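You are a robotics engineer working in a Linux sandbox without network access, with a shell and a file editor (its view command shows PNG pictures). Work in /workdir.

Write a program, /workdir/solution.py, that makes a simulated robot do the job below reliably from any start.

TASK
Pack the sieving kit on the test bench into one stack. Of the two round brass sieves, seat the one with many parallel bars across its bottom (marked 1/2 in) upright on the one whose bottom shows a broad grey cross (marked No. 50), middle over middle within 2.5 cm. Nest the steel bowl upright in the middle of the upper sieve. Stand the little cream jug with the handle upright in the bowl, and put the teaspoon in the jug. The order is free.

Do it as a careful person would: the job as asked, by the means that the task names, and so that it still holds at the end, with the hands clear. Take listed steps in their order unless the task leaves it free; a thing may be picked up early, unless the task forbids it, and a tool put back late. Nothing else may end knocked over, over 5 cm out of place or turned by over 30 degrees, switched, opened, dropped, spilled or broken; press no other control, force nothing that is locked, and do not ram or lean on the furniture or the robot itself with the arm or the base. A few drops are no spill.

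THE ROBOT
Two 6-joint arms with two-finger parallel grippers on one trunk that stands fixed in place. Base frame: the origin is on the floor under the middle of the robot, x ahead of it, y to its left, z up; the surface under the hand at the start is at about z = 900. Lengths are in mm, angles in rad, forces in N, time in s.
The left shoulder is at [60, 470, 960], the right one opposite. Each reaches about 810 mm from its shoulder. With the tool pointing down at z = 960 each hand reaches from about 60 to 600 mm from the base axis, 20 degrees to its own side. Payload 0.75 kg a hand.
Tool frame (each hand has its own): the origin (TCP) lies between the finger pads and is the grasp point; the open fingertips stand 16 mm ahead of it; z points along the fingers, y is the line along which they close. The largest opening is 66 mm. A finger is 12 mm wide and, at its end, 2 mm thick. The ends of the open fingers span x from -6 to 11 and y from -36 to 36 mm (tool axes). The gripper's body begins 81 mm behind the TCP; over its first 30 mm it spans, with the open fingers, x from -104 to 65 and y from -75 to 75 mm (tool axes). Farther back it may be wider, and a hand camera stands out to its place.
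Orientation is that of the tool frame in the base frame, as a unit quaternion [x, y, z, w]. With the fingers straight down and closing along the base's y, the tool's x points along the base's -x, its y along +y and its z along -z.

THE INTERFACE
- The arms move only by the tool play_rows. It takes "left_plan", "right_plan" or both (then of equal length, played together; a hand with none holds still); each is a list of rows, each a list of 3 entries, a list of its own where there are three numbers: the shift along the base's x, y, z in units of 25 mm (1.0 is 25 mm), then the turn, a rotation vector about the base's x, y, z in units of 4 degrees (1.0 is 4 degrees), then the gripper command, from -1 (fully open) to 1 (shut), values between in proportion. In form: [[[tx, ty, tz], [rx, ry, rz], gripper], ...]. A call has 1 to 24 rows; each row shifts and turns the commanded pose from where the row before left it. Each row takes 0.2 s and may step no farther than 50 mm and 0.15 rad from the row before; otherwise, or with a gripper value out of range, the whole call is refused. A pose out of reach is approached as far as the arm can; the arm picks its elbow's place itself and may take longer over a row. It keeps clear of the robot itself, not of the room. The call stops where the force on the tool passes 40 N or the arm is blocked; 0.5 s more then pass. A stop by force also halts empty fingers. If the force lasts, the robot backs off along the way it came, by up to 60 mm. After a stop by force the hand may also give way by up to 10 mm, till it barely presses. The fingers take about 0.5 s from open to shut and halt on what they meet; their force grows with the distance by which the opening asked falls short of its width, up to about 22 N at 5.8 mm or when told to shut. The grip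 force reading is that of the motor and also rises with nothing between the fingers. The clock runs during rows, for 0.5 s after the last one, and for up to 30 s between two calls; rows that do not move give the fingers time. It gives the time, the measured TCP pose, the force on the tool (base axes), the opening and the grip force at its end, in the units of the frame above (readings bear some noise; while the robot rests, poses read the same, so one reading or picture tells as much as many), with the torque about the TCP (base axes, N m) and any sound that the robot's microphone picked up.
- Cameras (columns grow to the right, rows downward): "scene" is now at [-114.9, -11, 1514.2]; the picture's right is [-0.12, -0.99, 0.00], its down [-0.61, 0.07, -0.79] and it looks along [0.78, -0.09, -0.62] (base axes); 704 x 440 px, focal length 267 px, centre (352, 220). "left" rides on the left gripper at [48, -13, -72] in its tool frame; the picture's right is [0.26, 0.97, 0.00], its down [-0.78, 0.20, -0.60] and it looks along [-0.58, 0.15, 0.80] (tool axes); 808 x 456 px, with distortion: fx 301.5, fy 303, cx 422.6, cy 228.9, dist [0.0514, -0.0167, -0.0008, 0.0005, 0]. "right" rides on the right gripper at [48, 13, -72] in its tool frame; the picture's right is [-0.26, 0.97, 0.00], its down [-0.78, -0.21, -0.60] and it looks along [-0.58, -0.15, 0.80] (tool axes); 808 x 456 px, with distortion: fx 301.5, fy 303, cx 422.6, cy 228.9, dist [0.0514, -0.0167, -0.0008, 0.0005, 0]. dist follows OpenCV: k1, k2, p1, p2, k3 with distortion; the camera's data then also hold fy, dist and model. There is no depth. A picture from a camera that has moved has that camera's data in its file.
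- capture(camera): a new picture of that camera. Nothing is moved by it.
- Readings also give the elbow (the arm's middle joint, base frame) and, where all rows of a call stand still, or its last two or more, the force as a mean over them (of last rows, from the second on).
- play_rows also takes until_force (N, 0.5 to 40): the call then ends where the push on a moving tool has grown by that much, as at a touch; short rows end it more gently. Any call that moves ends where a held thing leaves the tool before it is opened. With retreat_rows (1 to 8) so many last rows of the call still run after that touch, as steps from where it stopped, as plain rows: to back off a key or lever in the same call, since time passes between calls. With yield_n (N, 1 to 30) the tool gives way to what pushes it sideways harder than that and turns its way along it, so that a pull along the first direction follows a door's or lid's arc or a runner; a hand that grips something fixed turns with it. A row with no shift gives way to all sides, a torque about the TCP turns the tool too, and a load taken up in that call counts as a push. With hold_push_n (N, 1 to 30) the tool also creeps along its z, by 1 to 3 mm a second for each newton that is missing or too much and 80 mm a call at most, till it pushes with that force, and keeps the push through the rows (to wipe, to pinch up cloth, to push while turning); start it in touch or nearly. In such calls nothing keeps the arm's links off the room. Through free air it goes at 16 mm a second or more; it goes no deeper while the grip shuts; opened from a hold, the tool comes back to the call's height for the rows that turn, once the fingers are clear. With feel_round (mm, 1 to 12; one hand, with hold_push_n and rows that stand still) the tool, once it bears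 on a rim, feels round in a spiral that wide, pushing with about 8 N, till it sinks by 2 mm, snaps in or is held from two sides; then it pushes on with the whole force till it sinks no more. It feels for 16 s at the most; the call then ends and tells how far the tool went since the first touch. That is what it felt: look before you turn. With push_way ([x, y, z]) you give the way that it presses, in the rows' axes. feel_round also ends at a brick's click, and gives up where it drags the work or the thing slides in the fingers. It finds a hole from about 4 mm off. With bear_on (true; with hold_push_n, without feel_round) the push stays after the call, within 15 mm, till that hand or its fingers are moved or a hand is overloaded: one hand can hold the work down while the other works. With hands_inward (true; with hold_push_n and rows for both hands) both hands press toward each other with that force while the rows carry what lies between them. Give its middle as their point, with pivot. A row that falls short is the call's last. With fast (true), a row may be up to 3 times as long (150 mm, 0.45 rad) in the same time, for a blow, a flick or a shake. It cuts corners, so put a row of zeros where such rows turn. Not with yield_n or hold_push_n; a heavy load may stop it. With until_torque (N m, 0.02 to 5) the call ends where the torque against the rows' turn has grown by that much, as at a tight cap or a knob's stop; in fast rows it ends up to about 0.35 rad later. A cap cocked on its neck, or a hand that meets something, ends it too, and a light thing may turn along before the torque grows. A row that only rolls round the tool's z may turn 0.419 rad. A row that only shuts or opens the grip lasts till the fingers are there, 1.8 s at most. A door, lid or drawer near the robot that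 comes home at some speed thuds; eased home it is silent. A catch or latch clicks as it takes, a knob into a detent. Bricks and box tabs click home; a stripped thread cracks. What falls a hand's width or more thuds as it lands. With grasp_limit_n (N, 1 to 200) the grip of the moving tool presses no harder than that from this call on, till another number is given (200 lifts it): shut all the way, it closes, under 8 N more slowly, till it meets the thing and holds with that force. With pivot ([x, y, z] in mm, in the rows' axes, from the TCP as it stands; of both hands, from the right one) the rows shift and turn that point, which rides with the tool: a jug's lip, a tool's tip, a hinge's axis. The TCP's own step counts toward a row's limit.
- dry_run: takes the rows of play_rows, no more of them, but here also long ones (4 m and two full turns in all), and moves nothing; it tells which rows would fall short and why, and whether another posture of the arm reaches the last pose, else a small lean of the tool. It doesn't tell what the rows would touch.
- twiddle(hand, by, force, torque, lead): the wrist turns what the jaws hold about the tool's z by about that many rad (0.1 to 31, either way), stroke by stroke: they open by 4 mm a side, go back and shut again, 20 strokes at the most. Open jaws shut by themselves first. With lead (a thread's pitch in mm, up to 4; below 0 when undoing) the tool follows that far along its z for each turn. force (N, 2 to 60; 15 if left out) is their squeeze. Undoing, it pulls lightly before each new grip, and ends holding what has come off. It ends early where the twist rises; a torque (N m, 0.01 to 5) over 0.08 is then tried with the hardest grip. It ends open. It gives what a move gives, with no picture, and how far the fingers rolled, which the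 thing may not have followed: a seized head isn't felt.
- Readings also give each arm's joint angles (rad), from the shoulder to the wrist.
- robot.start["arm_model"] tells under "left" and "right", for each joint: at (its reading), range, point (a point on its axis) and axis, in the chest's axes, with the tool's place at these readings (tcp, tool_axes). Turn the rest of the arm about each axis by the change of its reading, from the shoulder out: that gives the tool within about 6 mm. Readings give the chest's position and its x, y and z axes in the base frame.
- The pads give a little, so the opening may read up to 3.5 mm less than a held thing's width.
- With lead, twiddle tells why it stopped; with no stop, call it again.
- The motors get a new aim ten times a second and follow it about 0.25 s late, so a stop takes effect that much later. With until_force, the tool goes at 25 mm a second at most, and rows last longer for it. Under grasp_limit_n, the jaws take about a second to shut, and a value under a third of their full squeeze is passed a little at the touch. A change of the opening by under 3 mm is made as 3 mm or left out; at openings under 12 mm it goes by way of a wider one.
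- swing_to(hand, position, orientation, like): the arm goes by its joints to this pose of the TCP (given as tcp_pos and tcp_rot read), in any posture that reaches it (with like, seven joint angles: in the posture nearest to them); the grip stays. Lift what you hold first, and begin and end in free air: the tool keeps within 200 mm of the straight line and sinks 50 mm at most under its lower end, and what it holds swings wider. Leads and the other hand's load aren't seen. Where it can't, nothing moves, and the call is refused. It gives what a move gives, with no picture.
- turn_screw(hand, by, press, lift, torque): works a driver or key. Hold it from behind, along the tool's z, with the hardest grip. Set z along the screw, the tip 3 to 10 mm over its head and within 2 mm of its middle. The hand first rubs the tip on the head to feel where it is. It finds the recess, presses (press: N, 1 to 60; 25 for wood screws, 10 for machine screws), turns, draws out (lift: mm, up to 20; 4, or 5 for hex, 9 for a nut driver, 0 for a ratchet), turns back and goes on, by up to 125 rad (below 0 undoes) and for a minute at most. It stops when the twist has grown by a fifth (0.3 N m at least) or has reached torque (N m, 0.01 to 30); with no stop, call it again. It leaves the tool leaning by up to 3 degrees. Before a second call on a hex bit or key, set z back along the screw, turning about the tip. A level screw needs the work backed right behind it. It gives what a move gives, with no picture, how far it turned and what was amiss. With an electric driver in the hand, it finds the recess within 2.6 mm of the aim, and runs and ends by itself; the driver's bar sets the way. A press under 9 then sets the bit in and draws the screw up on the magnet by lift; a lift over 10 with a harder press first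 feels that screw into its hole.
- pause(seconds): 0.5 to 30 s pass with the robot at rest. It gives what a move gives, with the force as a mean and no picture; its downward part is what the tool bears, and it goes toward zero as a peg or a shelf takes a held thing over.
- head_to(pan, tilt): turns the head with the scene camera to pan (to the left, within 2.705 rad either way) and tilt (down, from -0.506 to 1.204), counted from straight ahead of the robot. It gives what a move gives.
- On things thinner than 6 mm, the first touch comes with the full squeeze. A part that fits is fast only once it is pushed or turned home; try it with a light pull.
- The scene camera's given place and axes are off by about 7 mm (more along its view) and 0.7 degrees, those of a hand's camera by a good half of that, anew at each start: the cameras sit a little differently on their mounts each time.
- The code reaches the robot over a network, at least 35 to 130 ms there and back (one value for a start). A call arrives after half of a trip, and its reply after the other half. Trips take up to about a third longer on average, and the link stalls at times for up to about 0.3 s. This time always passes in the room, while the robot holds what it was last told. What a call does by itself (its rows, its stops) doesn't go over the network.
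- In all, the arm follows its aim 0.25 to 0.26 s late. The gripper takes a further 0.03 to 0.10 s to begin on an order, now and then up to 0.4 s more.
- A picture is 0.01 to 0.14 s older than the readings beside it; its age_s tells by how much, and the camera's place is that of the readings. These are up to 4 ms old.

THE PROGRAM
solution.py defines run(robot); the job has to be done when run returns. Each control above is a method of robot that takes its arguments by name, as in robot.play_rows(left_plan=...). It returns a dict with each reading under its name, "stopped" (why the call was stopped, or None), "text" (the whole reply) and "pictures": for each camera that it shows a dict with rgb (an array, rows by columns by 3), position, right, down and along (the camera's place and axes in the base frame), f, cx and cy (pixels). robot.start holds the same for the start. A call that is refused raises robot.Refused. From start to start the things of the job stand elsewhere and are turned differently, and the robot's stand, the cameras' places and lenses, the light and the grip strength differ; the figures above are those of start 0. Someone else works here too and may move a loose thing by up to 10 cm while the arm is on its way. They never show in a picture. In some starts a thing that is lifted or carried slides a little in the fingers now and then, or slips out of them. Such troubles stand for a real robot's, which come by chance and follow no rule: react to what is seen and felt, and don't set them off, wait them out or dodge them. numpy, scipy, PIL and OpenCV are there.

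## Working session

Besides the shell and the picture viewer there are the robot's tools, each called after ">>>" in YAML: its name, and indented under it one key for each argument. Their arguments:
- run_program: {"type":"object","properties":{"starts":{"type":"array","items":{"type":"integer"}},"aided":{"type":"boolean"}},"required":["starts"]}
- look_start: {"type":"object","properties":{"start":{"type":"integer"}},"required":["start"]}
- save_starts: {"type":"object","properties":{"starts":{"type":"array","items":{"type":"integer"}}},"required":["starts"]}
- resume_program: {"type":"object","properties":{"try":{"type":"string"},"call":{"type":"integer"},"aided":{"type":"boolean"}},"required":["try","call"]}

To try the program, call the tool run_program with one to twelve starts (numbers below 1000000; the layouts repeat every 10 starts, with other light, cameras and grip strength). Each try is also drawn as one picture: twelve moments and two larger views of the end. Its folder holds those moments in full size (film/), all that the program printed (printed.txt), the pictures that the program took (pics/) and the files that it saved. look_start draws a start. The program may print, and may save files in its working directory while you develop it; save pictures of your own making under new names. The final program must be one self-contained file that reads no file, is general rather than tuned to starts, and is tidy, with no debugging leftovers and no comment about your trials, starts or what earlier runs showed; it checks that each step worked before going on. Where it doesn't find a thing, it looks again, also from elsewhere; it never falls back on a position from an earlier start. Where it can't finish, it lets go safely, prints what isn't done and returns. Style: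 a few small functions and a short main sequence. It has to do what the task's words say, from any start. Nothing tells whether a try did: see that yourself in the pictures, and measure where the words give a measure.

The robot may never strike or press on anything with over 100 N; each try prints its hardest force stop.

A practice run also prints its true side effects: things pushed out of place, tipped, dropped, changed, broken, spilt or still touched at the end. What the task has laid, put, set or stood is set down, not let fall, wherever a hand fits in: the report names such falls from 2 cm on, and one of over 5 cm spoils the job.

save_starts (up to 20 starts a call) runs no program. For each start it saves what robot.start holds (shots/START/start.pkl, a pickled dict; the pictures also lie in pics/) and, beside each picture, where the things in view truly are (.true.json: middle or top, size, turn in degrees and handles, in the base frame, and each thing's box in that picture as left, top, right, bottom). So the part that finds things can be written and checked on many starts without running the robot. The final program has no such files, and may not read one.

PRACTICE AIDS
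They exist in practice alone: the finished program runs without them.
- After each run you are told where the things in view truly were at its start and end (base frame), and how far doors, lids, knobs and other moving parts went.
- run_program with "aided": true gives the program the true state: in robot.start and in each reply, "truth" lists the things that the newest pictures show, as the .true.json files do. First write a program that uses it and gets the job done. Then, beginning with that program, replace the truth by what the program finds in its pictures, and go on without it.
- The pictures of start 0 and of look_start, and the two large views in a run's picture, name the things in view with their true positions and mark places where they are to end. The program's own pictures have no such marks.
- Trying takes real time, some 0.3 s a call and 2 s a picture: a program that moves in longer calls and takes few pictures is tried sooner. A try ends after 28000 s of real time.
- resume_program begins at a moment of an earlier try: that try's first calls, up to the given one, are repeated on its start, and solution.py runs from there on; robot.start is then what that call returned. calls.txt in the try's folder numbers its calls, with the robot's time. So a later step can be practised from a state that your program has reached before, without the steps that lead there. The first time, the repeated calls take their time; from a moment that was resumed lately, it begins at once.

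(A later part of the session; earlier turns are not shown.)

View /tmp/a.png

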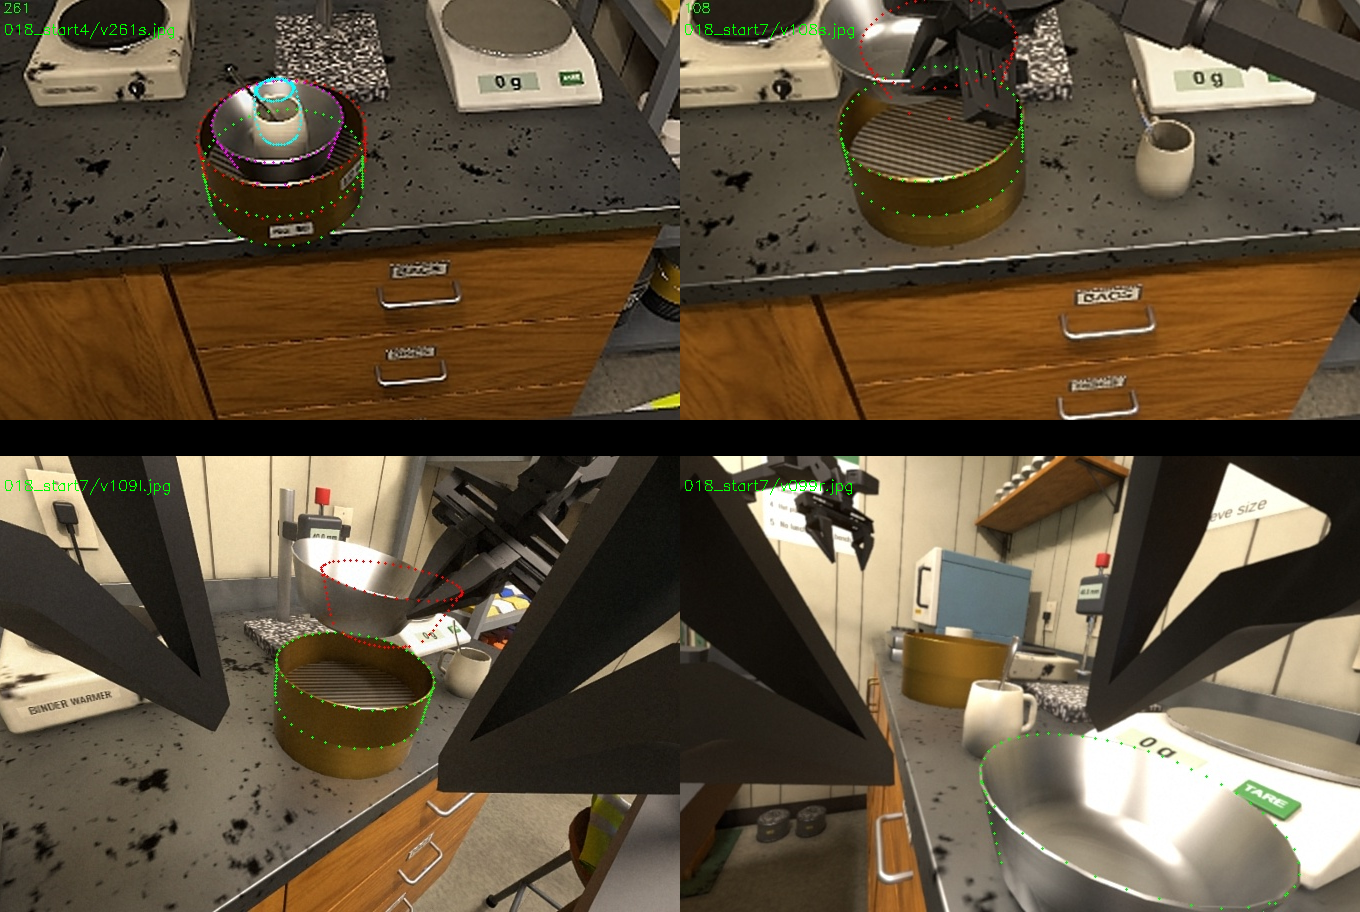

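```bash
cd /workdir; sed -n 1,400p dev/sol.py
```

```text
"""Packs the sieving kit into one stack: spoon in jug, sieve on sieve, bowl in sieve, jug in bowl.

Each round begins with a look over the bench and does the first step that is still open.
Things are found by matching their outlines to the edges in a picture: roughly with the head's camera, then
closely with the camera of the hand that takes them. The head and the free hand watch each setting down.
A pose is a thing's foot (x, y, z), its lean (about x, about y) and its heading, in mm and rad.
"""
import itertools
from collections import namedtuple

import cv2
import numpy as np
from scipy.spatial.transform import Rotation as Rot

BENCH = 900.0
UP = np.array([0.0, 0.0, 1.0])
DOWN = Rot.from_quat([0, 1, 0, 0])
REACH = 570.0  # comfortable distance from shoulder to wrist
WRIST = 200.0  # from wrist to TCP
RNG = np.random.default_rng(0)


class Setback(Exception):
    """A step did not work and has to begin again with a new look."""


# Geometry

def heading(angle):
    return np.stack([np.cos(angle), np.sin(angle), 0 * angle], -1)


def bearing(vector):
    return np.arctan2(vector[1], vector[0])


def wrapped(angle):
    return (angle + np.pi) % (2 * np.pi) - np.pi


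def apart(a, b):
    return np.linalg.norm(a[..., :2] - b[..., :2], axis=-1)


def upright(foot, way=0.0):
    return np.r_[foot[:3], 0, 0, way]


def raised(poses, height):
    return poses + upright(height * UP)


def leaning(poses):
    return Rot.from_rotvec(poses[..., 3:] * [1, 1, 0])


def attitude(poses):
    return leaning(poses) * Rot.from_rotvec(poses[..., 5:] * UP)


def posed(foot, turn):
    way = 2 * np.arctan2(*turn.as_quat()[2:])
    return np.r_[foot, (turn * Rot.from_rotvec(-way * UP)).as_rotvec()[:2], wrapped(way)]


def placed(points, poses):
    return points @ attitude(poses).as_matrix().transpose(0, 2, 1) + poses[:, None, :3]


def tool(yaw, tilt=0.0, lean=0.0):
    """Fingers down, closing across yaw, tilted forward along yaw and leant to its left."""
    return Rot.from_euler('ZXY', [yaw, lean, -tilt]) * DOWN


def grid(pose, across, rises=(0,), leans=(0,), ways=(0,)):
    return pose + np.stack(np.meshgrid(across, across, rises, leans, leans, ways), -1).reshape(-1, 6)


# Pictures and outlines

def sample(image, pixels):
    flat = pixels.astype(np.float32).reshape(len(pixels), -1, 2)
    parts = [cv2.remap(image, flat[k:k + 30000], None, cv2.INTER_LINEAR) for k in range(0, len(flat), 30000)]
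    return np.concatenate(parts).reshape(pixels.shape[:-1] + image.shape[2:])


def camera(picture):
    axes = np.array([picture['right'], picture['down'], picture['along']], float).T
    return np.array(picture['position'], float), axes


class View:
    """A picture with its camera, and the direction of its edges from coarse to fine."""

    def __init__(self, picture, eye, axes, blurs, hidden=()):
        self.rgb, self.eye, self.axes, self.blurs, self.hidden = picture['rgb'], eye, axes, blurs, hidden
        self.focal = np.array([picture['f'], picture.get('fy', picture['f'])])
        self.centre = np.array([picture['cx'], picture['cy']])
        self.bend = picture.get('dist', (0, 0))[:2]
        self.tone = cv2.GaussianBlur(np.sqrt(self.rgb.astype(np.float32) / 255), (0, 0), 0.7)
        self.trace(self.tone)

    def trace(self, image):
        gx, gy = cv2.Sobel(image, -1, 1, 0) / 8, cv2.Sobel(image, -1, 0, 1) / 8
        field = np.dstack([(gx * gx - gy * gy).sum(2), (2 * gx * gy).sum(2)])
        field /= (gx * gx + gy * gy).sum(2, keepdims=True) + 0.02 ** 2
        for points in self.hidden:
            cv2.fillConvexPoly(field, cv2.convexHull(self.pixels(points).astype(np.int32)), (0, 0))
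        coarse, medium, fine, stripes = (cv2.GaussianBlur(field, (0, 0), blur) for blur in self.blurs)
        self.edges = [coarse - stripes, medium - stripes, fine]

    def pixels(self, points):
        local = (points - self.eye) @ self.axes
        flat = local[..., :2] / np.maximum(local[..., 2:], 1)
        r2 = np.minimum((flat * flat).sum(-1, keepdims=True), 3)
        return flat * (1 + self.bend[0] * r2 + self.bend[1] * r2 * r2) * self.focal + self.centre

    def along(self, lines, level):
        """For each piece of the lines, how clearly an edge runs along it (-1 to 1)."""
        uv = self.pixels(lines)
        du, dv = np.moveaxis(np.diff(uv, axis=-2), -1, 0)
        edge = sample(self.edges[level], (uv[..., 1:, :] + uv[..., :-1, :]) / 2)
        return (edge[..., 0] * (dv * dv - du * du) - edge[..., 1] * 2 * du * dv) / (du * du + dv * dv + 1e-6)


def head_view(robot):
    picture = robot.capture(camera='scene')['pictures']['scene']
    return View(picture, *camera(picture), (2, 1.2, 0.7, 8))


class Vessel:
    """A round thing, given by its radius over its height; its outline is the rim, two flanks and the foot.

    Flanks and foot count by the given weight. The level is the foot's height in the finished stack.
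    """
    least, swivel = 0.2, 0

    def __init__(self, name, profile, flanks, level, wall=0):
        z, r = np.array(profile, float).T
        self.name, self.flanks, self.level, self.wall = name, flanks, level, wall
        self.height, self.rim, self.radius = z[-1], r[-1], r.max()
        self.z = np.linspace(0, self.height, 11)
        self.r = np.interp(self.z, z, r)
        self.slope = np.gradient(self.r, self.z)

    def match(self, view, poses, level):
        turn = leaning(poses).as_matrix()
        eye = np.einsum('nji,nj->ni', turn, view.eye - poses[:, :3])
        near, distance = np.arctan2(eye[:, 1:2], eye[:, :1]), np.hypot(eye[:, :1], eye[:, 1:2])
        graze = (self.r + self.slope * (eye[:, 2:] - self.z)) / distance
        half = np.arccos(np.clip(graze, -1, 1))
        flank = (np.abs(graze[:, 1:]) < 1) * self.flanks * self.height / self.rim
        curves = [(near + np.linspace(-np.pi, np.pi, 49), self.rim - self.wall, self.height, np.ones((1, 48))),
                  (near + half, self.r, self.z, flank), (near - half, self.r, self.z, flank),
                  (near + half[:, :1] * np.linspace(-1, 1, 17), self.r[0], 0, half[:, :1] * np.full(16, self.flanks))]
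        if self.wall:
            curves.append((near + np.pi * np.linspace(0.5, 1.5, 25), self.rim, self.height, np.ones((1, 24))))
        total = weight = 0
        for angle, r, z, share in curves:
            points = heading(angle) * np.reshape(r, (-1, 1)) + UP * np.reshape(z, (-1, 1))
            total = total + (view.along(points @ turn.transpose(0, 2, 1) + poses[:, None, :3], level) * share).sum(1)
            weight = weight + share.sum(1)
        return total / weight


def stroke(start, end, side, count):
    return np.c_[np.linspace(start, end, count), np.full(count, side), np.full(count, 7)]


def oval(length, width, angles):
    return np.c_[46 + length * np.cos(angles), width * np.sin(angles), np.full(len(angles), 9)]


class Spoon:
    """The teaspoon, or the part of it behind a given point. Lying flat, its foot is under its middle."""
    name, least, swivel = 'teaspoon', 0.2, 0.04
    edge = np.array([(19, 2.1, 13), (10, 1.8, 12), (2, 1.8, 10), (-6, 2, 9), (-14, 2.3, 8), (-22, 2.7, 7), (-30, 3.1, 6),
                     (-38, 3.5, 6), (-46, 3.8, 5), (-55, 4.2, 5), (-63, 4.2, 4), (-68, 3.1, 3), (-70, 0, 3)])
    middle, size = np.array([46, 0, 5.5]), np.array([24, 14.5, 5.5])  # of the scoop

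    def __init__(self, behind):
        edge = self.edge[self.edge[:, 0] < behind]
        self.handle, self.whole = np.r_[edge, edge[-2::-1] * [1, -1, 1]], behind > self.middle[0]

    def scoop(self, eye):
        ray = (eye - self.middle) / self.size
        across = np.cross(ray, [1, 0, 0])
        axes = [axis / np.linalg.norm(axis) for axis in (np.cross(across, ray), across, ray)]
        return self.middle + self.size * (heading(np.linspace(-2.9, 2.9, 25)) @ axes)

    def match(self, view, poses, level):
        parts = [self.handle, self.scoop(attitude(poses[0]).inv().apply(view.eye - poses[0, :3]))][:1 + self.whole]
        scores = [view.along(placed(part, poses), level).mean(1) for part in parts]
        return (np.mean(scores, 0) + np.min(scores, 0)) / 2


CROSS = Vessel('No. 50 sieve', [(0, 100), (52, 100)], flanks=1.5, level=0)
BARS = Vessel('1/2 in sieve', [(0, 100), (52, 100)], flanks=0.7, level=52)
BOWL = Vessel('bowl', [(0, 50), (6, 58), (61, 77)], flanks=0.2, level=56)
JUG = Vessel('jug', [(0, 26), (4, 28.5), (30, 31.7), (43, 31.5), (75, 27)], flanks=1, level=58, wall=2.5)
SPOON, HANDLE = Spoon(behind=70), Spoon(behind=-10)
STACK = [(BARS, CROSS), (BOWL, BARS), (JUG, BOWL)]


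# Finding things

def climb(score, start, spread, count=250, rounds=15):
    """Cross-entropy search for the best score(trials, level), from coarse edges to fine ones."""
    best = mean = start
    cov = np.diag(np.square(spread))
    for k in range(rounds):
        trials = RNG.multivariate_normal(mean, cov, count)
        trials[0] = best
        scores = score(trials, 3 * k // rounds)
        elite = trials[np.argsort(-scores)[:count // 10]]
        best, mean, cov = elite[0], elite.mean(0), 0.3 * cov + 0.7 * np.cov(elite.T)
    return best, scores.max()


def peaks(poses, scores, count, distance):
    found = []
    while len(found) < count and len(poses):
        found.append(poses[scores.argmax()])
        keep = np.linalg.norm(poses[:, :3] - found[-1][:3], axis=1) > distance
        poses, scores = poses[keep], scores[keep]
    return found


def promising(score, poses, level):
    scores = np.concatenate([score(poses[k:k + 5000], level) for k in range(0, len(poses), 5000)])
    return peaks(poses, scores, 8, 10)


def best_fit(score, poses, spread):
    """Tries all the poses, refines the most promising ones and gives the best with its score."""
    return max((climb(score, start, spread) for start in promising(score, poses, 0)), key=lambda fit: fit[1])


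def accepted(shape, pose, quality):
    if quality < shape.least:
        raise Setback(f'the {shape.name} is not to be seen')
    return pose


def find(views, shape, guess, reach, stray=15, rise=8, lean=0.05, ways=(0,)):
    """The pose within reach of the guess that fits the views best; stray, rise and lean are the guess's doubt."""
    def score(poses, level):
        doubt = np.square((poses - guess)[:, :5] / [stray, stray, rise, lean, lean])
        penalty = 0.1 * np.tanh(doubt[:, :2].sum(1) / 20) + 0.005 * doubt[:, 2:].sum(1)
        return np.mean([shape.match(view, poses, level) for view in views], 0) - penalty

    rises, leans = ([-1.5 * doubt, 0, 1.5 * doubt] if doubt > small else [0] for doubt, small in ((rise, 5), (lean, 0.05)))
    poses = grid(guess, np.arange(-reach, reach + 1, 4 if len(leans) == 1 else 6), rises, leans, ways)
    return accepted(shape, *best_fit(score, poses, [5, 5, rise, lean, lean, shape.swivel]))


def bench_places(step, where, margin):
    poses = grid(upright(BENCH * UP), np.arange(-540, 610, step))
    poses = poses[(poses[:, 0] > 300) & (poses[:, 1] < 480)]
    for shape, pose in where.items():
        poses = poses[apart(poses, pose) > shape.radius + margin]
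    return poses


def stack_places(middle, level):
    poses = grid(upright(np.r_[middle[:2], BENCH + level]), np.arange(-30, 31, 5))
    return poses[apart(poses, middle) < 31]


def scan(view, shape, *places):
    """The best of these places for the shape, with its score."""
    starts = promising(lambda poses, level: shape.match(view, poses, level), np.concatenate(places), 1)
    poses = np.concatenate([grid(start, np.arange(-4, 5)) for start in starts])
    scores = shape.match(view, poses, 2)
    return poses[scores.argmax()], scores.max()


def floor_contrast(view, sieve):
    """How much the sieve's bottom varies in broad patches: much for the cross or the bowl, little for bare bars."""
    floor = grid(upright(4 * UP), np.arange(-96, 97, 2))[:, :3].reshape(97, 97, 3)
    ray = view.eye - sieve[:3] - floor
    seen = (apart(floor, UP) < 88) & (apart(floor + ray * 48 / ray[..., 2:], UP) < 90)
    grey = np.log(sample(view.rgb, view.pixels(floor + sieve[:3])).mean(-1) + 5.0)
    broad = cv2.GaussianBlur(grey * seen, (0, 0), 3.5) / (cv2.GaussianBlur(1.0 * seen, (0, 0), 3.5) + 1e-6)
    return broad[seen].std()


def handle_way(view, jug):
    """The direction in which a loop of the jug's own colour stands out from it."""
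    body = np.median(sample(view.rgb, view.pixels(jug[:3] + 45 * UP + 10 * heading(np.arange(7.0)))), 0)
    change = np.log((view.rgb + 8.0) / (body + 8))
    cream = np.exp(-(np.minimum(change.mean(2), 0) / 0.45) ** 2 - ((change[..., 0] - change[..., 2]) / 0.15) ** 2)
    loop = np.array([(38, 0, 60), (45, 0, 60), (51, 0, 55), (54, 0, 46), (54, 0, 36), (53, 0, 26), (46, 0, 20)])
    poses = grid(upright(jug), [0], ways=np.radians(np.arange(0, 360, 5)))
    seen = sample(cream, view.pixels(placed(loop, poses)))
    stands_out = (seen - np.maximum(np.roll(seen, 4, 0), np.roll(seen, -4, 0))).clip(0).mean(1)
    return poses[stands_out.argmax(), 5]


def scan_sieves(view):
    """Both sieves with their scores, be they side by side or one on the other."""
    bench = bench_places(5, {}, 0)
    first, upper = scan(view, BARS, bench), scan(view, BARS, raised(bench, BARS.level))
    second = scan(view, CROSS, bench_places(5, {BARS: first[0]}, 85))
    lower = scan(view, CROSS, stack_places(upper[0], 0))
    if upper[1] + lower[1] > first[1] + second[1]:
        return lower, upper
    return sorted([first, second], key=lambda fit: -floor_contrast(view, fit[0]))


def scan_vessels(view):
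    """Where the four vessels stand, on the bench or on the stack."""
    where = {shape: accepted(shape, *fit) for shape, fit in zip((CROSS, BARS), scan_sieves(view))}
    filled = where[BARS][2] > BENCH + 1 and floor_contrast(view, where[BARS]) > 0.2
    for shape in (JUG, BOWL):
        stack = [stack_places(where[BARS], shape.level)] if filled else []
        where[shape] = accepted(shape, *scan(view, shape, bench_places(5, where, shape.radius - 25), *stack))
    where[JUG][5] = handle_way(view, where[JUG])
    return where


def scan_spoon(view, where):
    """Likely places of the spoon: a line and an oval that are lighter or warmer than the plain bench round them."""
    ground = np.log(cv2.medianBlur(view.rgb, 21) + np.float32(8))
    change = np.log(cv2.GaussianBlur(view.rgb.astype(np.float32), (0, 0), 0.5) + 8) - ground
    warmth = cv2.GaussianBlur(change[..., 0] - change[..., 2], (0, 0), 0.7)
    shine = np.clip(np.maximum(change.mean(2) / 0.25, warmth / 0.15), 0, 1)
    marks = np.maximum(shine, np.clip(-change.mean(2) / 0.4, 0, 1))
    scoop = np.r_[oval(17, 10, np.linspace(0, 5.65, 10)), stroke(36, 56, 0, 3)]
    around = np.r_[stroke(-66, 10, 13, 8), stroke(-66, 10, -13, 8), stroke(-100, -82, 0, 3),
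                   oval(35, 24, np.linspace(-2.2, 2.2, 11))]
    places, found = bench_places(3.5, where, 8), []
    for way in np.radians(np.arange(0, 360, 5)):
        def seen(image, points, poses):
            return sample(image, view.pixels(placed(points, upright(0 * UP, way)[None]) + poses[:, None, :3]))

        line = seen(shine, stroke(-66, 18, 0, 12), places).mean(1)
        best = np.argsort(-line)[:1500]
        poses = places[best] + upright(0 * UP, way)
        shade = seen(ground, around, poses)
        uneven = np.abs(shade - np.median(shade, 1, keepdims=True)).mean((1, 2))
        scores = line[best] + seen(shine, scoop, poses).mean(1) - 2 * seen(marks, around, poses).mean(1) - 2 * uneven
        found.append(np.c_[poses, scores][scores > 0.6])
    found = np.concatenate(found)
    return peaks(found[:, :6], found[:, 6], 3, 60)


def seated(pose, base):
    return pose[2] > base[2] + 1 and apart(pose, base) < 20


def spoon_stands(views, jug):
    """Whether the spoon's handle leans out over the jug's rim."""
    poses = []
    for way, slope, roll in itertools.product(np.arange(0, 6.2, 0.15), (1.1, 1.2, 1.3), np.arange(0, 6.2, 0.785)):
        turn = Rot.from_euler('ZYX', [way, slope, roll])
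        poses.append(posed(jug[:3] + JUG.height * UP - 21 * heading(way) - turn.apply([-10, 0, 8]), turn))
    quality = best_fit(lambda trials, level: np.mean([HANDLE.match(view, trials, level) for view in views], 0),
                       np.array(poses), [3, 3, 1, 0.04, 0.04, 0.04])[1]
    return quality > 0.2


# The arms

class Arm:
    """One arm with its hand camera. Its pictures correct the camera's seat and the tool's read pose (shift, skew)."""
    finger = np.array([(16.1, 42.9, -12.5), (9.8, 33, 14.8), (0, 33, 14.8), (-13.9, 37, -22.5)])
    finger_bulk = np.array([(12, -1, 17), (-2, -1, 17), (20, 12, -12), (26, 60, -45), (-24, 2, -45), (-24, 60, -45)])

    def __init__(self, robot, name, readings):
        self.robot, self.name, self.readings = robot, name, readings
        self.shoulder = np.array([60, 470 if name == 'left' else -470, 960.0])
        self.opening, self.load, self.shift, self.skew = 66, None, np.zeros(3), Rot.identity()
        self.seat, self.finger_edges = np.zeros(3), []
        self.calibrate(robot.start['pictures'][name])

    @property
    def at(self):
        return self.shift + self.readings[self.name + '_tcp_pos']

    @property
    def turn(self):
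        return self.skew * Rot.from_quat(self.readings[self.name + '_tcp_rot'])

    @property
    def gap(self):
        return self.readings[self.name + '_finger_gap']

    @property
    def held(self):
        """The pose of the thing in the fingers."""
        return posed(self.at + self.turn.apply(self.load[0]), self.turn * self.load[1])

    @held.setter
    def held(self, pose):
        self.load = self.turn.inv().apply(pose[:3] - self.at), self.turn.inv() * attitude(pose)

    def yaw(self, at, turn):
        """The tool's yaw, counted so that the wrist never rolls through its end stop."""
        out = bearing(at - self.shoulder)
```

```bash
cd /workdir; sed -n 400,800p dev/sol.py
```

```text
        out = bearing(at - self.shoulder)
        return out + wrapped(bearing(turn.apply([0, 1, 0])) - np.pi / 2 - out)

    def path(self, to, turn, step):
        swing = (self.yaw(to, turn) - self.yaw(self.at, self.turn)) * UP
        slant = (Rot.from_rotvec(-swing) * turn * self.turn.inv()).as_rotvec()
        count = 1 + int(max(np.linalg.norm(to - self.at) / step, (abs(swing[2]) + np.linalg.norm(slant)) / 0.14))
        shares = np.linspace(0, 1, count + 1)[:, None]
        turns = Rot.from_rotvec(shares * swing) * Rot.from_rotvec(shares * slant)
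        spins = self.skew.inv().apply((turns[1:] * turns[:-1].inv()).as_rotvec(degrees=True))
        return [[list((to - self.at) / count / 25), list(spin / 4), 1 - self.opening / 33] for spin in spins]

    def play(self, rows, **options):
        for k in range(0, len(rows), 24):
            self.readings.update(self.robot.play_rows(**{self.name + '_plan': rows[k:k + 24]}, **options))
            if self.readings['stopped']:
                raise Setback(self.readings['stopped'])

    def go(self, to, turn=None, within=np.inf, step=35, opening=None):
        """Moves straight, and makes up for what the soft joints leave undone till it is within so many mm."""
        turn = self.turn if turn is None else turn
        self.opening = self.opening if opening is None else opening
        for _ in range(4):
            self.play(self.path(to, turn, step))
            if np.linalg.norm(to - self.at) < within and (turn * self.turn.inv()).magnitude() < within / 100:
                return

    def bring(self, pose, **options):
        """Moves the held thing to this pose."""
        turn = attitude(pose) * self.load[1].inv()
        self.go(pose[:3] - turn.apply(self.load[0]), turn, **options)
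        if self.gap < 1:
            raise Setback('the fingers are empty')

    def rest(self, rows, opening=None, **options):
        self.opening = self.opening if opening is None else opening
        self.play([[[0, 0, 0], [0, 0, 0], 1 - self.opening / 33]] * rows, **options)

    def touch_down(self):
        """Sinks until the tool, or what it holds, bears on something."""
        self.rest(14, hold_push_n=5, push_way=[0, 0, -1])

    def park(self):
        home, self.shift = self.shoulder + [190, 0, 200], np.zeros(3)
        if self.at[2] < 1070:
            self.go(np.r_[self.at[:2], 1090])
        if apart(self.at, home) > 30:
            self.go(home, DOWN, step=45, opening=66)

    def view(self, picture, seat, hidden=()):
        eye, axes = camera(picture)
        eye = self.at + self.skew.apply(eye + self.shift - self.at) + self.turn.apply(seat)
        return View(picture, eye, self.skew.as_matrix() @ axes, (6, 3, 1.2, 18), hidden)

    def calibrate(self, picture):
        """Finds the camera's seat from the open fingers' outline, which stays put from picture to picture."""
        view = self.view(picture, np.zeros(3))
        self.finger_edges.append(view.edges)
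        view.edges = np.mean(self.finger_edges, 0)
        steps = np.r_[np.linspace(0, 1, 13, False), np.linspace(1, 2, 6, False), np.linspace(2, 3, 14)]
        edge = np.stack([np.interp(steps, range(4), axis) for axis in self.finger.T], -1)
        outline, axes = np.stack([edge, edge * [1, -1, 1]]), self.turn.as_matrix().T

        def score(seats, level):
            return view.along((outline - seats[:, None, None]) @ axes + self.at, level).mean((1, 2))

        self.seat = max((climb(score, start, [5, 5, 5]) for start in (self.seat, 0 * UP)), key=lambda fit: fit[1])[0]

    def look(self):
        picture = self.robot.capture(camera=self.name)['pictures'][self.name]
        if self.gap > 64 and len(self.finger_edges) < 4:
            self.calibrate(picture)
        bulk = self.finger_bulk + [0, self.gap / 2, 0]
        return self.view(picture, self.seat, [self.at + self.turn.apply(bulk * [1, side, 1]) for side in (1, -1)])

    def sight(self, shape, pose, reach, **doubt):
        """Finds a standing vessel, and corrects the readings so that they have it upright at this pose."""
        seen = find([self.look()], shape, upright(pose), reach, **doubt)
        level = leaning(seen).inv()
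        if (level * self.skew).magnitude() > 0.25:
            raise Setback(f'the {shape.name} does not stand upright')
        self.skew = level * self.skew
        self.shift = self.shift + pose[:3] - self.at - level.apply(seen[:3] - self.at)


def follow(views, shape, pose):
    """Where a standing vessel is now, should someone have moved it."""
    return find(views, shape, pose, 108, stray=3, rise=0.1, lean=0.001)


def unmoved(views, shape, pose):
    now = follow(views, shape, pose)
    if apart(now, pose) > 15:
        raise Setback(f'the {shape.name} has been moved')
    return now


class Watch:
    """The head's camera and the free hand's camera, brought into agreement on the vessel that takes a thing."""

    def __init__(self, arm, shape, pose):
        self.arm, self.shape, self.pose = arm, shape, pose
        self.empty = self.aim()

    def aim(self):
        way = bearing(self.pose[:3] - self.arm.shoulder)
        squint = np.copysign(0.17, self.arm.shoulder[1])
        self.arm.go(np.r_[self.pose[:2], BENCH + 230] - 280 * heading(way), tool(way - squint, 0.4), within=20)
        view = head_view(self.arm.robot)
        self.pose = follow([view], self.shape, self.pose)
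        rise, lean = (3, 0.005) if self.shape is JUG else (10, 0.06)
        self.arm.sight(self.shape, self.pose, 60, stray=25, rise=rise, lean=lean)
        return view

    def look(self, changes_only=False):
        """Both views, once it is sure that the vessel still stands where it stood."""
        views = [head_view(self.arm.robot), self.arm.look()]
        self.pose = unmoved(views, self.shape, self.pose)
        if changes_only:
            views[0].trace(views[0].tone - self.empty.tone)
        return views

    def place(self, fit, height=0):
        """The pose that fit stands for, which is counted from the vessel's foot."""
        return raised(upright(self.pose) + fit, height)


# Choosing a grip

class Grip(namedtuple('Grip', 'offset tilt lean opening')):
    """How a hand holds a thing: the TCP's offset from its foot (forward, left, up) and the tool's slant."""

    def pose(self, foot, yaw):
        return foot[:3] + Rot.from_rotvec(yaw * UP).apply(self.offset), tool(yaw, self.tilt, self.lean)


def rim_grips(radius, height, lean, opening):
    return [Grip((0, side * radius, height), tilt, -side * lean, opening)
            for side, tilt in itertools.product((1, -1), np.radians([0, 15, 30, 42]))]


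GRIPS = {BARS: rim_grips(99, 30, 0.17, 40), BOWL: rim_grips(74, 53, 0.31, 36),
         JUG: [Grip((2, 0, 60), tilt, 0, 66) for tilt in np.radians([35, 40, 45, 50])]}


def obstacles(where, but):
    """The other things as upright cylinders: the middle of each top, and its radius."""
    tops = {shape: [(pose[:3] + shape.height * UP, shape.radius)] for shape, pose in where.items() if shape is not but}
    return sum(tops.values(), [(where[JUG][:3] + 46 * heading(where[JUG][5]) + 62 * UP, 10)])


def awkwardness(arm, grip, foot, yaw, rise, near):
    """A cost for stretching, twisting, coming from the bench's crowded back, or nearing the obstacles."""
    at, turn = grip.pose(foot, yaw)
    half = grip.opening / 2
    hull = np.array([(5, half + 3, 15), (12, half + 10, -5), (-8, half + 10, -5), (18, half + 18, -25),
                     (-15, half + 18, -25), (27, half + 27, -55), (-27, half + 27, -55), (28, 77, -81), (-28, 77, -81),
                     (28, 40, -81), (-28, 40, -81), (28, 0, -81), (-28, 0, -81), (62, 20, -72), (-115, 30, -100)])
    points = at + turn.apply(np.r_[hull, hull * [1, -1, 1]])
    depth = max([0] + [np.minimum(radius - apart(points, top), top[2] - points[:, 2]).max() + 8 for top, radius in near])
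    stretch = np.linalg.norm(at + rise * UP - turn.apply(WRIST * UP) - arm.shoulder) - REACH
    twist = wrapped(yaw - bearing(at - arm.shoulder))
    behind = (at[0] - foot[0] + apart(at, foot)) / 30
    return depth / 2 + max(stretch, 0) / 4 + twist ** 2 / 2 + twist ** 6 / 50 + behind + 3 * abs(grip.tilt)


def plan(arm, shape, where, goal, carry):
    """The best grip, with the yaws for taking the vessel and for setting it down."""
    def best_yaw(grip, foot, near):
        return min((awkwardness(arm, grip, foot, yaw, carry - foot[2], near), yaw)
                   for yaw in np.radians(np.arange(-180, 180, 10)))

    near = obstacles(where, but=shape)
    options = [(best_yaw(grip, where[shape], near), best_yaw(grip, goal, ()), grip) for grip in GRIPS[shape]]
    take, put, grip = min(options, key=lambda option: option[0][0] + option[1][0])
    return grip, take[1], put[1]


# The steps

def come_down(arm, at, turn):
    arm.go(at + 50 * UP, turn)
    arm.go(at, turn, within=12)


def approach(arm, shape, pose, yaw, tilt):
    """Looks at a vessel from nearby, and brings the arm into agreement with the head's camera on it."""
    back, height = (75, 105) if shape is JUG else (85 + 100 * tilt, 170)
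    come_down(arm, pose[:3] - back * heading(yaw) + height * UP, tool(yaw, tilt))
    unmoved([head_view(arm.robot)], shape, pose)
    arm.sight(shape, pose, 60, stray=25, rise=10, lean=0.06)


def close_on(arm, shape, pose, narrowest, widest):
    arm.rest(4, opening=0)
    if not narrowest < arm.gap < widest:
        raise Setback(f'the fingers missed the {shape.name}')
    arm.held = pose


def take_vessel(arm, shape, pose, grip, yaw):
    approach(arm, shape, pose, yaw, grip.tilt)
    at, turn = grip.pose(pose, yaw)
    arm.go(at - turn.apply((55 if shape is JUG else 100) * UP), turn, within=10)
    arm.sight(shape, pose, 28, stray=10, rise=4, lean=0.015)
    for distance, within in ((45, 3 if shape is JUG else 6), (22, np.inf), (0, 6)):
        arm.go(at - turn.apply(distance * UP), turn, within, step=12, opening=grip.opening)
    close_on(arm, shape, pose, *((52, 65) if shape is JUG else (1, 10)))


def spoon_grip(arm, spoon):
    """The TCP, yaw and tilt for a pinch on the broad part of the handle, with the scoop behind the fingers."""
    out = bearing(spoon[:3] - arm.shoulder)
    twist = np.clip(wrapped(spoon[5] + np.pi - out), -2.8, 2.8)
    return np.r_[spoon[:2], BENCH + 17] - 40 * heading(spoon[5]), out + twist, 0.25 * np.cos(twist)


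def take_spoon(arm, pose):
    at, yaw, tilt = spoon_grip(arm, pose)
    turn = tool(yaw, 1.7 * tilt)
    come_down(arm, pose[:3] - turn.apply([-48, 0, 143]), turn)
    pose = find([arm.look()], SPOON, pose, 108, rise=4, lean=0.01, ways=np.radians(np.arange(-16, 17, 4)))
    at, yaw, tilt = spoon_grip(arm, pose)
    arm.go(at + 85 * UP, tool(yaw, tilt), opening=28)
    arm.go(at + 35 * UP, tool(yaw, tilt), within=6, step=15)
    across = heading(pose[5] + np.pi / 2)
    seen = find([arm.look()], HANDLE, upright(np.r_[pose[:2], BENCH], pose[5]), 12, stray=6, rise=0.5, lean=0.001)
    at, yaw, tilt = spoon_grip(arm, upright(pose[:3] + across * ((seen - pose)[:3] @ across), seen[5]))
    arm.go(at + 22 * UP, tool(yaw, tilt), within=4, opening=24)
    arm.go(at + 12 * UP, tool(yaw, tilt))
    arm.touch_down()
    arm.go(np.r_[at[:2], arm.at[2] + 1], tool(yaw, tilt))
    close_on(arm, SPOON, upright(arm.at - 40 * heading(yaw) - 16 * UP, yaw + np.pi), 4, 11)


def lift(arm, height):
    arm.bring(np.r_[arm.held[:2], height, arm.held[3:]], within=15, step=15)


def let_go(arm, way=UP):
    arm.rest(3, opening=min(arm.gap + 22, 66))
    arm.load, start, turn = None, arm.at, arm.turn
    for distance in (30, 75):
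        arm.go(start + distance * way, turn, step=15)


def deliver(arm, watch, carry, lower):
    """Lifts the held thing and lowers it into place, anew after a setback; failing that, puts it back."""
    origin = arm.held
    for attempt in range(4):
        try:
            lift(arm, carry)
            if attempt:
                watch.aim()
            return lower()
        except Setback as setback:
            if arm.gap < 1:
                raise
            print(f'Lifting again: {setback}')
    lift(arm, carry)
    for height in (carry - origin[2], 40, 15):
        arm.bring(raised(origin, height), step=20)
    raise Setback(f'the {watch.shape.name} would not take the thing')


def lower_spoon(arm, watch, fit):
    for height in (115, 92):
        arm.bring(watch.place(fit, height), within=8, step=20)
        arm.held = find(watch.look(changes_only=True), SPOON, arm.held, 28, stray=8)
    arm.bring(watch.place(fit, 85), within=4)
    for height in (60, 30, 0):
        arm.bring(watch.place(fit, height), step=12)
    if np.linalg.norm((find(watch.look(changes_only=True), HANDLE, arm.held, 16, stray=5) - watch.place(fit))[:3]) > 25:
        raise Setback('the teaspoon has not gone into the jug')


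def lower_vessel(arm, watch, shape, fit):
    top = arm.held[2] - watch.place(fit)[2]
    for heights in ((top,), (top / 2 + 15, 30)):
        for height in heights:
            arm.bring(watch.place(fit, height), step=15)
        arm.held = find(watch.look(), shape, arm.held, 32, stray=5 if shape is JUG else 10)
    arm.bring(watch.place(fit, 15), step=12)
    arm.touch_down()
    arm.held = find(watch.look(), shape, arm.held, 32, stray=5 if shape is JUG else 10)
    if np.linalg.norm((arm.held - watch.place(fit))[:3]) > 10:
        raise Setback(f'the {shape.name} does not sit in the middle')


def put_spoon(arm, watcher, where, spoon):
    sieve = BARS if where[BARS][2] > BENCH + 1 else CROSS
    Watch(watcher, sieve, where[sieve])  # levels the watcher, for which the jug is too small
    watch = Watch(watcher, JUG, where[JUG])
    yaw = bearing(watch.pose[:3] - arm.shoulder) + 0.4
    approach(arm, JUG, watch.pose, yaw, 0.6)
    take_spoon(arm, spoon)
    fit = np.r_[15 * heading(yaw) + 78 * UP, 1.36 * heading(yaw - np.pi / 2)[:2], yaw + np.pi]
    deliver(arm, watch, watch.pose[2] + 130, lambda: lower_spoon(arm, watch, fit))
    let_go(arm, -arm.turn.apply(UP))
    arm.park()
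    return spoon_stands(watch.look(changes_only=True), watch.pose)


def stack(arm, watcher, where, shape, base):
    watch = Watch(watcher, base, where[base])
    carry = BENCH + {BARS: 90, BOWL: 160, JUG: 150}[shape]
    seat = upright((shape.level - base.level) * UP)
    grip, take, put = plan(arm, shape, where, watch.place(seat), carry)
    take_vessel(arm, shape, where[shape], grip, take)
    way = arm.held[5] + put - take
    fit = seat + upright((-6 if shape is JUG else 0) * heading(way), way)
    deliver(arm, watch, carry, lambda: lower_vessel(arm, watch, shape, fit))
    let_go(arm)


def withdraw(arm):
    """Sets down whatever the hand holds, lets go and parks."""
    height = np.inf
    while arm.load and arm.gap > 1 and arm.at[2] < height - 5:
        height = arm.at[2]
        arm.touch_down()
    if arm.opening == 0:
        let_go(arm)
    arm.park()


def survey(robot, arms, misses):
    """A view of the whole bench with the hands clear; after each miss it is taken from elsewhere."""
    for arm in arms:
        withdraw(arm)
    robot.head_to(pan=[-0.1, -0.3, 0.1][misses % 3], tilt=0.8)
    return head_view(robot)


def nearest_first(arms, pose):
    return sorted(arms, key=lambda arm: apart(arm.shoulder, pose))


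def run(robot):
    readings = dict(robot.start)
    arms = [Arm(robot, name, readings) for name in ('left', 'right')]
    steps, spoon_in, spoon_tries, misses = STACK, False, 0, 0
    for _ in range(16):
        try:
            view = survey(robot, arms, misses)
            where = scan_vessels(view)
            steps = [(shape, base) for shape, base in STACK if not seated(where[shape], where[base])]
            if not spoon_in and spoon_tries < 6:
                spoon_tries += 1
                spoon = scan_spoon(view, where)[0]
                spoon_in = put_spoon(*nearest_first(arms, spoon), where, spoon)
            elif steps:
                stack(*nearest_first(arms, where[steps[0][0]]), where, *steps[0])
            else:
                break
            misses = 0
        except (Setback, robot.Refused) as setback:
            print(f'Looking again: {setback}')
            misses += 1
    for arm in arms:
        withdraw(arm)
    for shape, base in steps + [(SPOON, JUG)] * (not spoon_in):
        print(f'Not done: the {shape.name} is not in the {base.name}')
```

```bash
cd /workdir; cat dev/spy.py; cat dev/seg.sh; cat dev/dv.py; cat dev/digest.py; ls runs | tail -12
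```

```text
"""dev only: runs sol.run with logging patched in"""
import sys, traceback, pickle, numpy as np, cv2, sol, dv
from tap import Tap
R=None; VIEWS=[]; FINDS=[]; LAST={}
def truth(shape,near):
    key={'No':'sieve','1/':'sieve','bo':'weighing bowl','ju':'jug','te':'teaspoon'}[shape.name[:2]]
    T=[t for t in (R.truth or []) if key in t['name']]
    if not T: return None
    def foot(t):
        c=np.array(t['centre'],float)
        if key=='teaspoon': return c
        c[2]-=t['size'][2]/2
        if key=='jug': c-=13.5*sol.heading(np.radians(t['yaw']))
        return c
    t=min(T,key=lambda t:np.linalg.norm(foot(t)-near[:3])); return foot(t),t
def patch():
    vi=sol.View.__init__
    def init(s,picture,eye,axes,blurs,hidden=()):
        vi(s,picture,eye,axes,blurs,hidden); s.n=R.n; s.fits=[]; s.blurs=blurs; s.hidden=hidden; s.cam=R.cam; s.truth=R.truth
    sol.View.__init__=init
    bf=sol.best_fit
    def best_fit(*a,**k):
        r=bf(*a,**k); LAST['r']=r; return r
    sol.best_fit=best_fit
    def report(kind,views,shape,guess,k):
        pose,q=LAST['r']; t=truth(shape,pose)
        p=pose[:3]+(sol.attitude(pose).apply([0,0,7]) if isinstance(shape,sol.Spoon) else 0)
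        print('   ',kind,[v.cam[0]+str(v.n) for v in views],shape.name,'q%.2f'%q,pose[:3].round().astype(int),'' if guess is None else 'd%s'%(pose[:3]-guess[:3]).round().astype(int),'lean',np.degrees(pose[3:]).round().astype(int),
              '' if t is None else 'ERR %s true %s tilt %s yaw %s'%((p-t[0]).round().astype(int),t[0].round().astype(int),t[1]['tilt'],t[1]['yaw']))
        for v in views:
            v.fits.append((shape,pose))
            cv2.imwrite('v%03d%s.jpg'%(v.n,v.cam[0]),dv.overlay(v,v.fits,2 if v.cam=='scene' else 1,(170,120,540,330) if v.cam=='scene' else None,str(v.n)))
        FINDS.append(dict(kind=kind,views=[dict(n=v.n,cam=v.cam,eye=v.eye.copy(),axes=v.axes,blurs=v.blurs,hidden=v.hidden) for v in views],shape=shape.name,guess=guess,k=k,pose=pose,q=q,truth=t))
    fd=sol.find
    def find(views,shape,guess,reach,**k):
        try: return fd(views,shape,guess,reach,**k)
        finally: report('find',views,shape,guess,dict(k,reach=reach))
    sol.find=find
    sc=sol.scan; Q={}
    def scan(view,shape,*a):
        r=sc(view,shape,*a); Q[tuple(r[0][:3])]=r[1]; print('    .scan',shape.name[:4],r[0][:3].round(),'q%.2f'%r[1]); return r
    sol.scan=scan
    sv=sol.scan_vessels
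    def scan_vessels(view):
        w=sv(view)
        for shape,pose in w.items(): LAST['r']=(pose,Q[tuple(pose[:3])]); report('scan',[view],shape,None,{})
        return w
    sol.scan_vessels=scan_vessels
    sg=sol.Arm.sight
    def sight(s,*a,**k):
        sg(s,*a,**k); print('      shift',s.shift.round(),'skew',s.skew.as_rotvec(degrees=True).round(1))
    sol.Arm.sight=sight
    def loud(name,fmt=None):
        f=getattr(sol,name,None)
        if f is None: return
        def g(*a,**k):
            if fmt is None: print('==',name,[x.name for x in a if isinstance(x,(sol.Arm,sol.Vessel))])
            r=f(*a,**k)
            if fmt: print('   ',name,fmt(r))
            return r
        setattr(sol,name,g)
    loud('plan',lambda r:(r[0].offset,np.degrees([r[0].tilt,r[1],r[2]]).round()))
    loud('scan_spoon',lambda r:[(int(p[0]),int(p[1]),int(np.degrees(p[5]))) for p in r])
    ss=sol.spoon_stands
    def stands(views,jug,*a,**k):
        r=ss(views,jug,*a,**k); report('stands',views,sol.HANDLE,None,dict(jug=jug)); return r
    sol.spoon_stands=stands
    for n in('put_spoon','stack','let_go','survey'): loud(n)
    si=sol.Setback.__init__
    def setback(s,*a): si(s,*a); print('!! SETBACK',a); LAST.setdefault('setbacks',[]).append('#%d %s'%(R.n,str(a[0])[-60:]))
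    sol.Setback.__init__=setback
def run(robot):
    global R
    R=Tap(robot); out=open('notes.txt','w',buffering=1); so=sys.stdout; sys.stdout=out; patch()
    try: sol.run(R)
    except Exception: print('\n'.join(l for l in traceback.format_exc().split('\n') if 'File' in l or not l.startswith(' '))[-700:]); print(traceback.format_exc().split('\n')[-2][:150],file=so)
    sys.stdout=so
    if LAST.get('setbacks'): print(LAST['setbacks'])
    R.save(); pickle.dump(FINDS,open('finds.pkl','wb'))
#!/bin/bash
# seg.sh run from to
awk -v a=$2 -v b=$3 '/^ #[0-9]/{n=substr($1,2)+0} n>=a&&n<=b' /workdir/runs/$1/notes.txt | grep -vE "\.scan|^ *scan |Looking|Lifting" | cut -c1-165 | sed 's/lean \[0 0 0\] //; s/  */ /g; s/\[ /[/g; s/ *$//; s/find //; s/'"'"'//g'
import sys; sys.path.insert(0,'/workdir/dev')
import numpy as np, cv2, json, pickle, glob, os
def load(png):
    pic=json.load(open(png[:-4]+'.json')); pic['rgb']=cv2.imread(png)[...,::-1].copy(); return pic
class Spy:
    """records the lines that a match draws"""
    def __init__(s,v): s.v=v; s.L=[]
    def __getattr__(s,k): return getattr(s.v,k)
    def along(s,lines,level): s.L.append(s.v.pixels(lines)); return s.v.along(lines,level)
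def overlay(v,items,scale=2,box=None,text=''):
    im=cv2.resize(np.clip(v.rgb,0,255).astype(np.uint8)[...,::-1],None,fx=scale,fy=scale,interpolation=cv2.INTER_CUBIC)
    for k,(shape,pose) in enumerate(items):
        s=Spy(v); shape.match(s,np.array([pose],float),2)
        for L in s.L:
            for u,w in L.reshape(-1,2):
                if abs(u)<3000 and abs(w)<3000: cv2.circle(im,(int(round((u+.5)*scale-.5)),int(round((w+.5)*scale-.5))),1,[(0,255,0),(0,0,255),(255,255,0),(255,0,255),(0,255,255)][k%5],-1)
    if box is not None: im=im[int(box[1]*scale):int(box[3]*scale),int(box[0]*scale):int(box[2]*scale)].copy()
    cv2.putText(im,text,(3,12),0,0.45,(0,255,0))
    return im
def sheet(ims,cols,out='/tmp/a.png'):
    h=max(i.shape[0] for i in ims); w=max(i.shape[1] for i in ims)
    M=np.zeros((h*((len(ims)+cols-1)//cols),w*cols,3),np.uint8)
    for k,i in enumerate(ims): M[(k//cols)*h:(k//cols)*h+i.shape[0],(k%cols)*w:(k%cols)*w+i.shape[1]]=i
    cv2.imwrite(out,M)
_M={}
def png(run,n):
    if run not in _M:
        L=pickle.load(open(run+'/log.pkl','rb')); ns=[i for i,c in enumerate(L) if c[0]=='capture']
        fs=sorted(f for f in glob.glob(run+'/pics/*.png') if not os.path.basename(f).startswith('000'))
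        assert len(ns)==len(fs),(len(ns),len(fs)); _M[run]=dict(zip(ns,fs))
    return _M[run][n]
def view(run,d):
    import sol
    v=sol.View(load(png(run,d['n'])),d['eye'],d['axes'],(2,1.2,0.7,8) if d['cam']=='scene' else (6,3,1.2,18),d['hidden']); v.n=d['n']; v.cam=d['cam']; return v
def finds(run): return pickle.load(open(run+'/finds.pkl','rb'))
def around(v,items,point,size,scale,text=''):
    u=v.pixels(np.array(point[:3],float)); h,w=v.rgb.shape[:2]; x=int(np.clip(u[0]-size/2,0,w-size)); y=int(np.clip(u[1]-size/2,0,h-size))
    im=overlay(v,items,scale,(x,y,x+size,y+size))
    if v.cam!='scene': im=im[::-1,::-1].copy()
    cv2.putText(im,text,(3,12),0,0.45,(0,255,0)); return im
"""short digest of runs: final geometry from the last truth + worst things"""
import sys,pickle,numpy as np
for d in sys.argv[1:]:
    L=pickle.load(open(d+'/log.pkl','rb')); T=[c[2]['truth'] for c in L if c[2].get('truth') and c[0]=='capture' and c[1]['camera']=='scene']
    if not T: print(d,'no truth'); continue
    T=T[-1]; g=lambda k:[t for t in T if k in t['name']]
    sv=sorted(g('sieve'),key=lambda t:t['centre'][2]); c=lambda t:np.array(t['centre'],float)
    try:
        b,j,s=g('weighing bowl')[0],g('jug')[0],g('teaspoon')[0]; ja=c(j)[:2]-13.5*np.array([np.cos(np.radians(j['yaw'])),np.sin(np.radians(j['yaw']))])
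        print(d[5:],'calls',len(L),'sieve',(c(sv[1])-c(sv[0])).round(),'bowl',(c(b)-c(sv[1])).round(),'jug',(ja-c(b)[:2]).round(),round(c(j)[2]),'spoon',(c(s)-np.r_[ja,c(j)[2]]).round(),'tilts',[t['tilt'] for t in(sv[1],b,j,s)])
    except IndexError: print(d,'missing')
017_start2
017_start4
017_start5
017_start6
017_start7
017_start8
017_start9
018_start4
018_start5
018_start6
018_start7
018_start8
```

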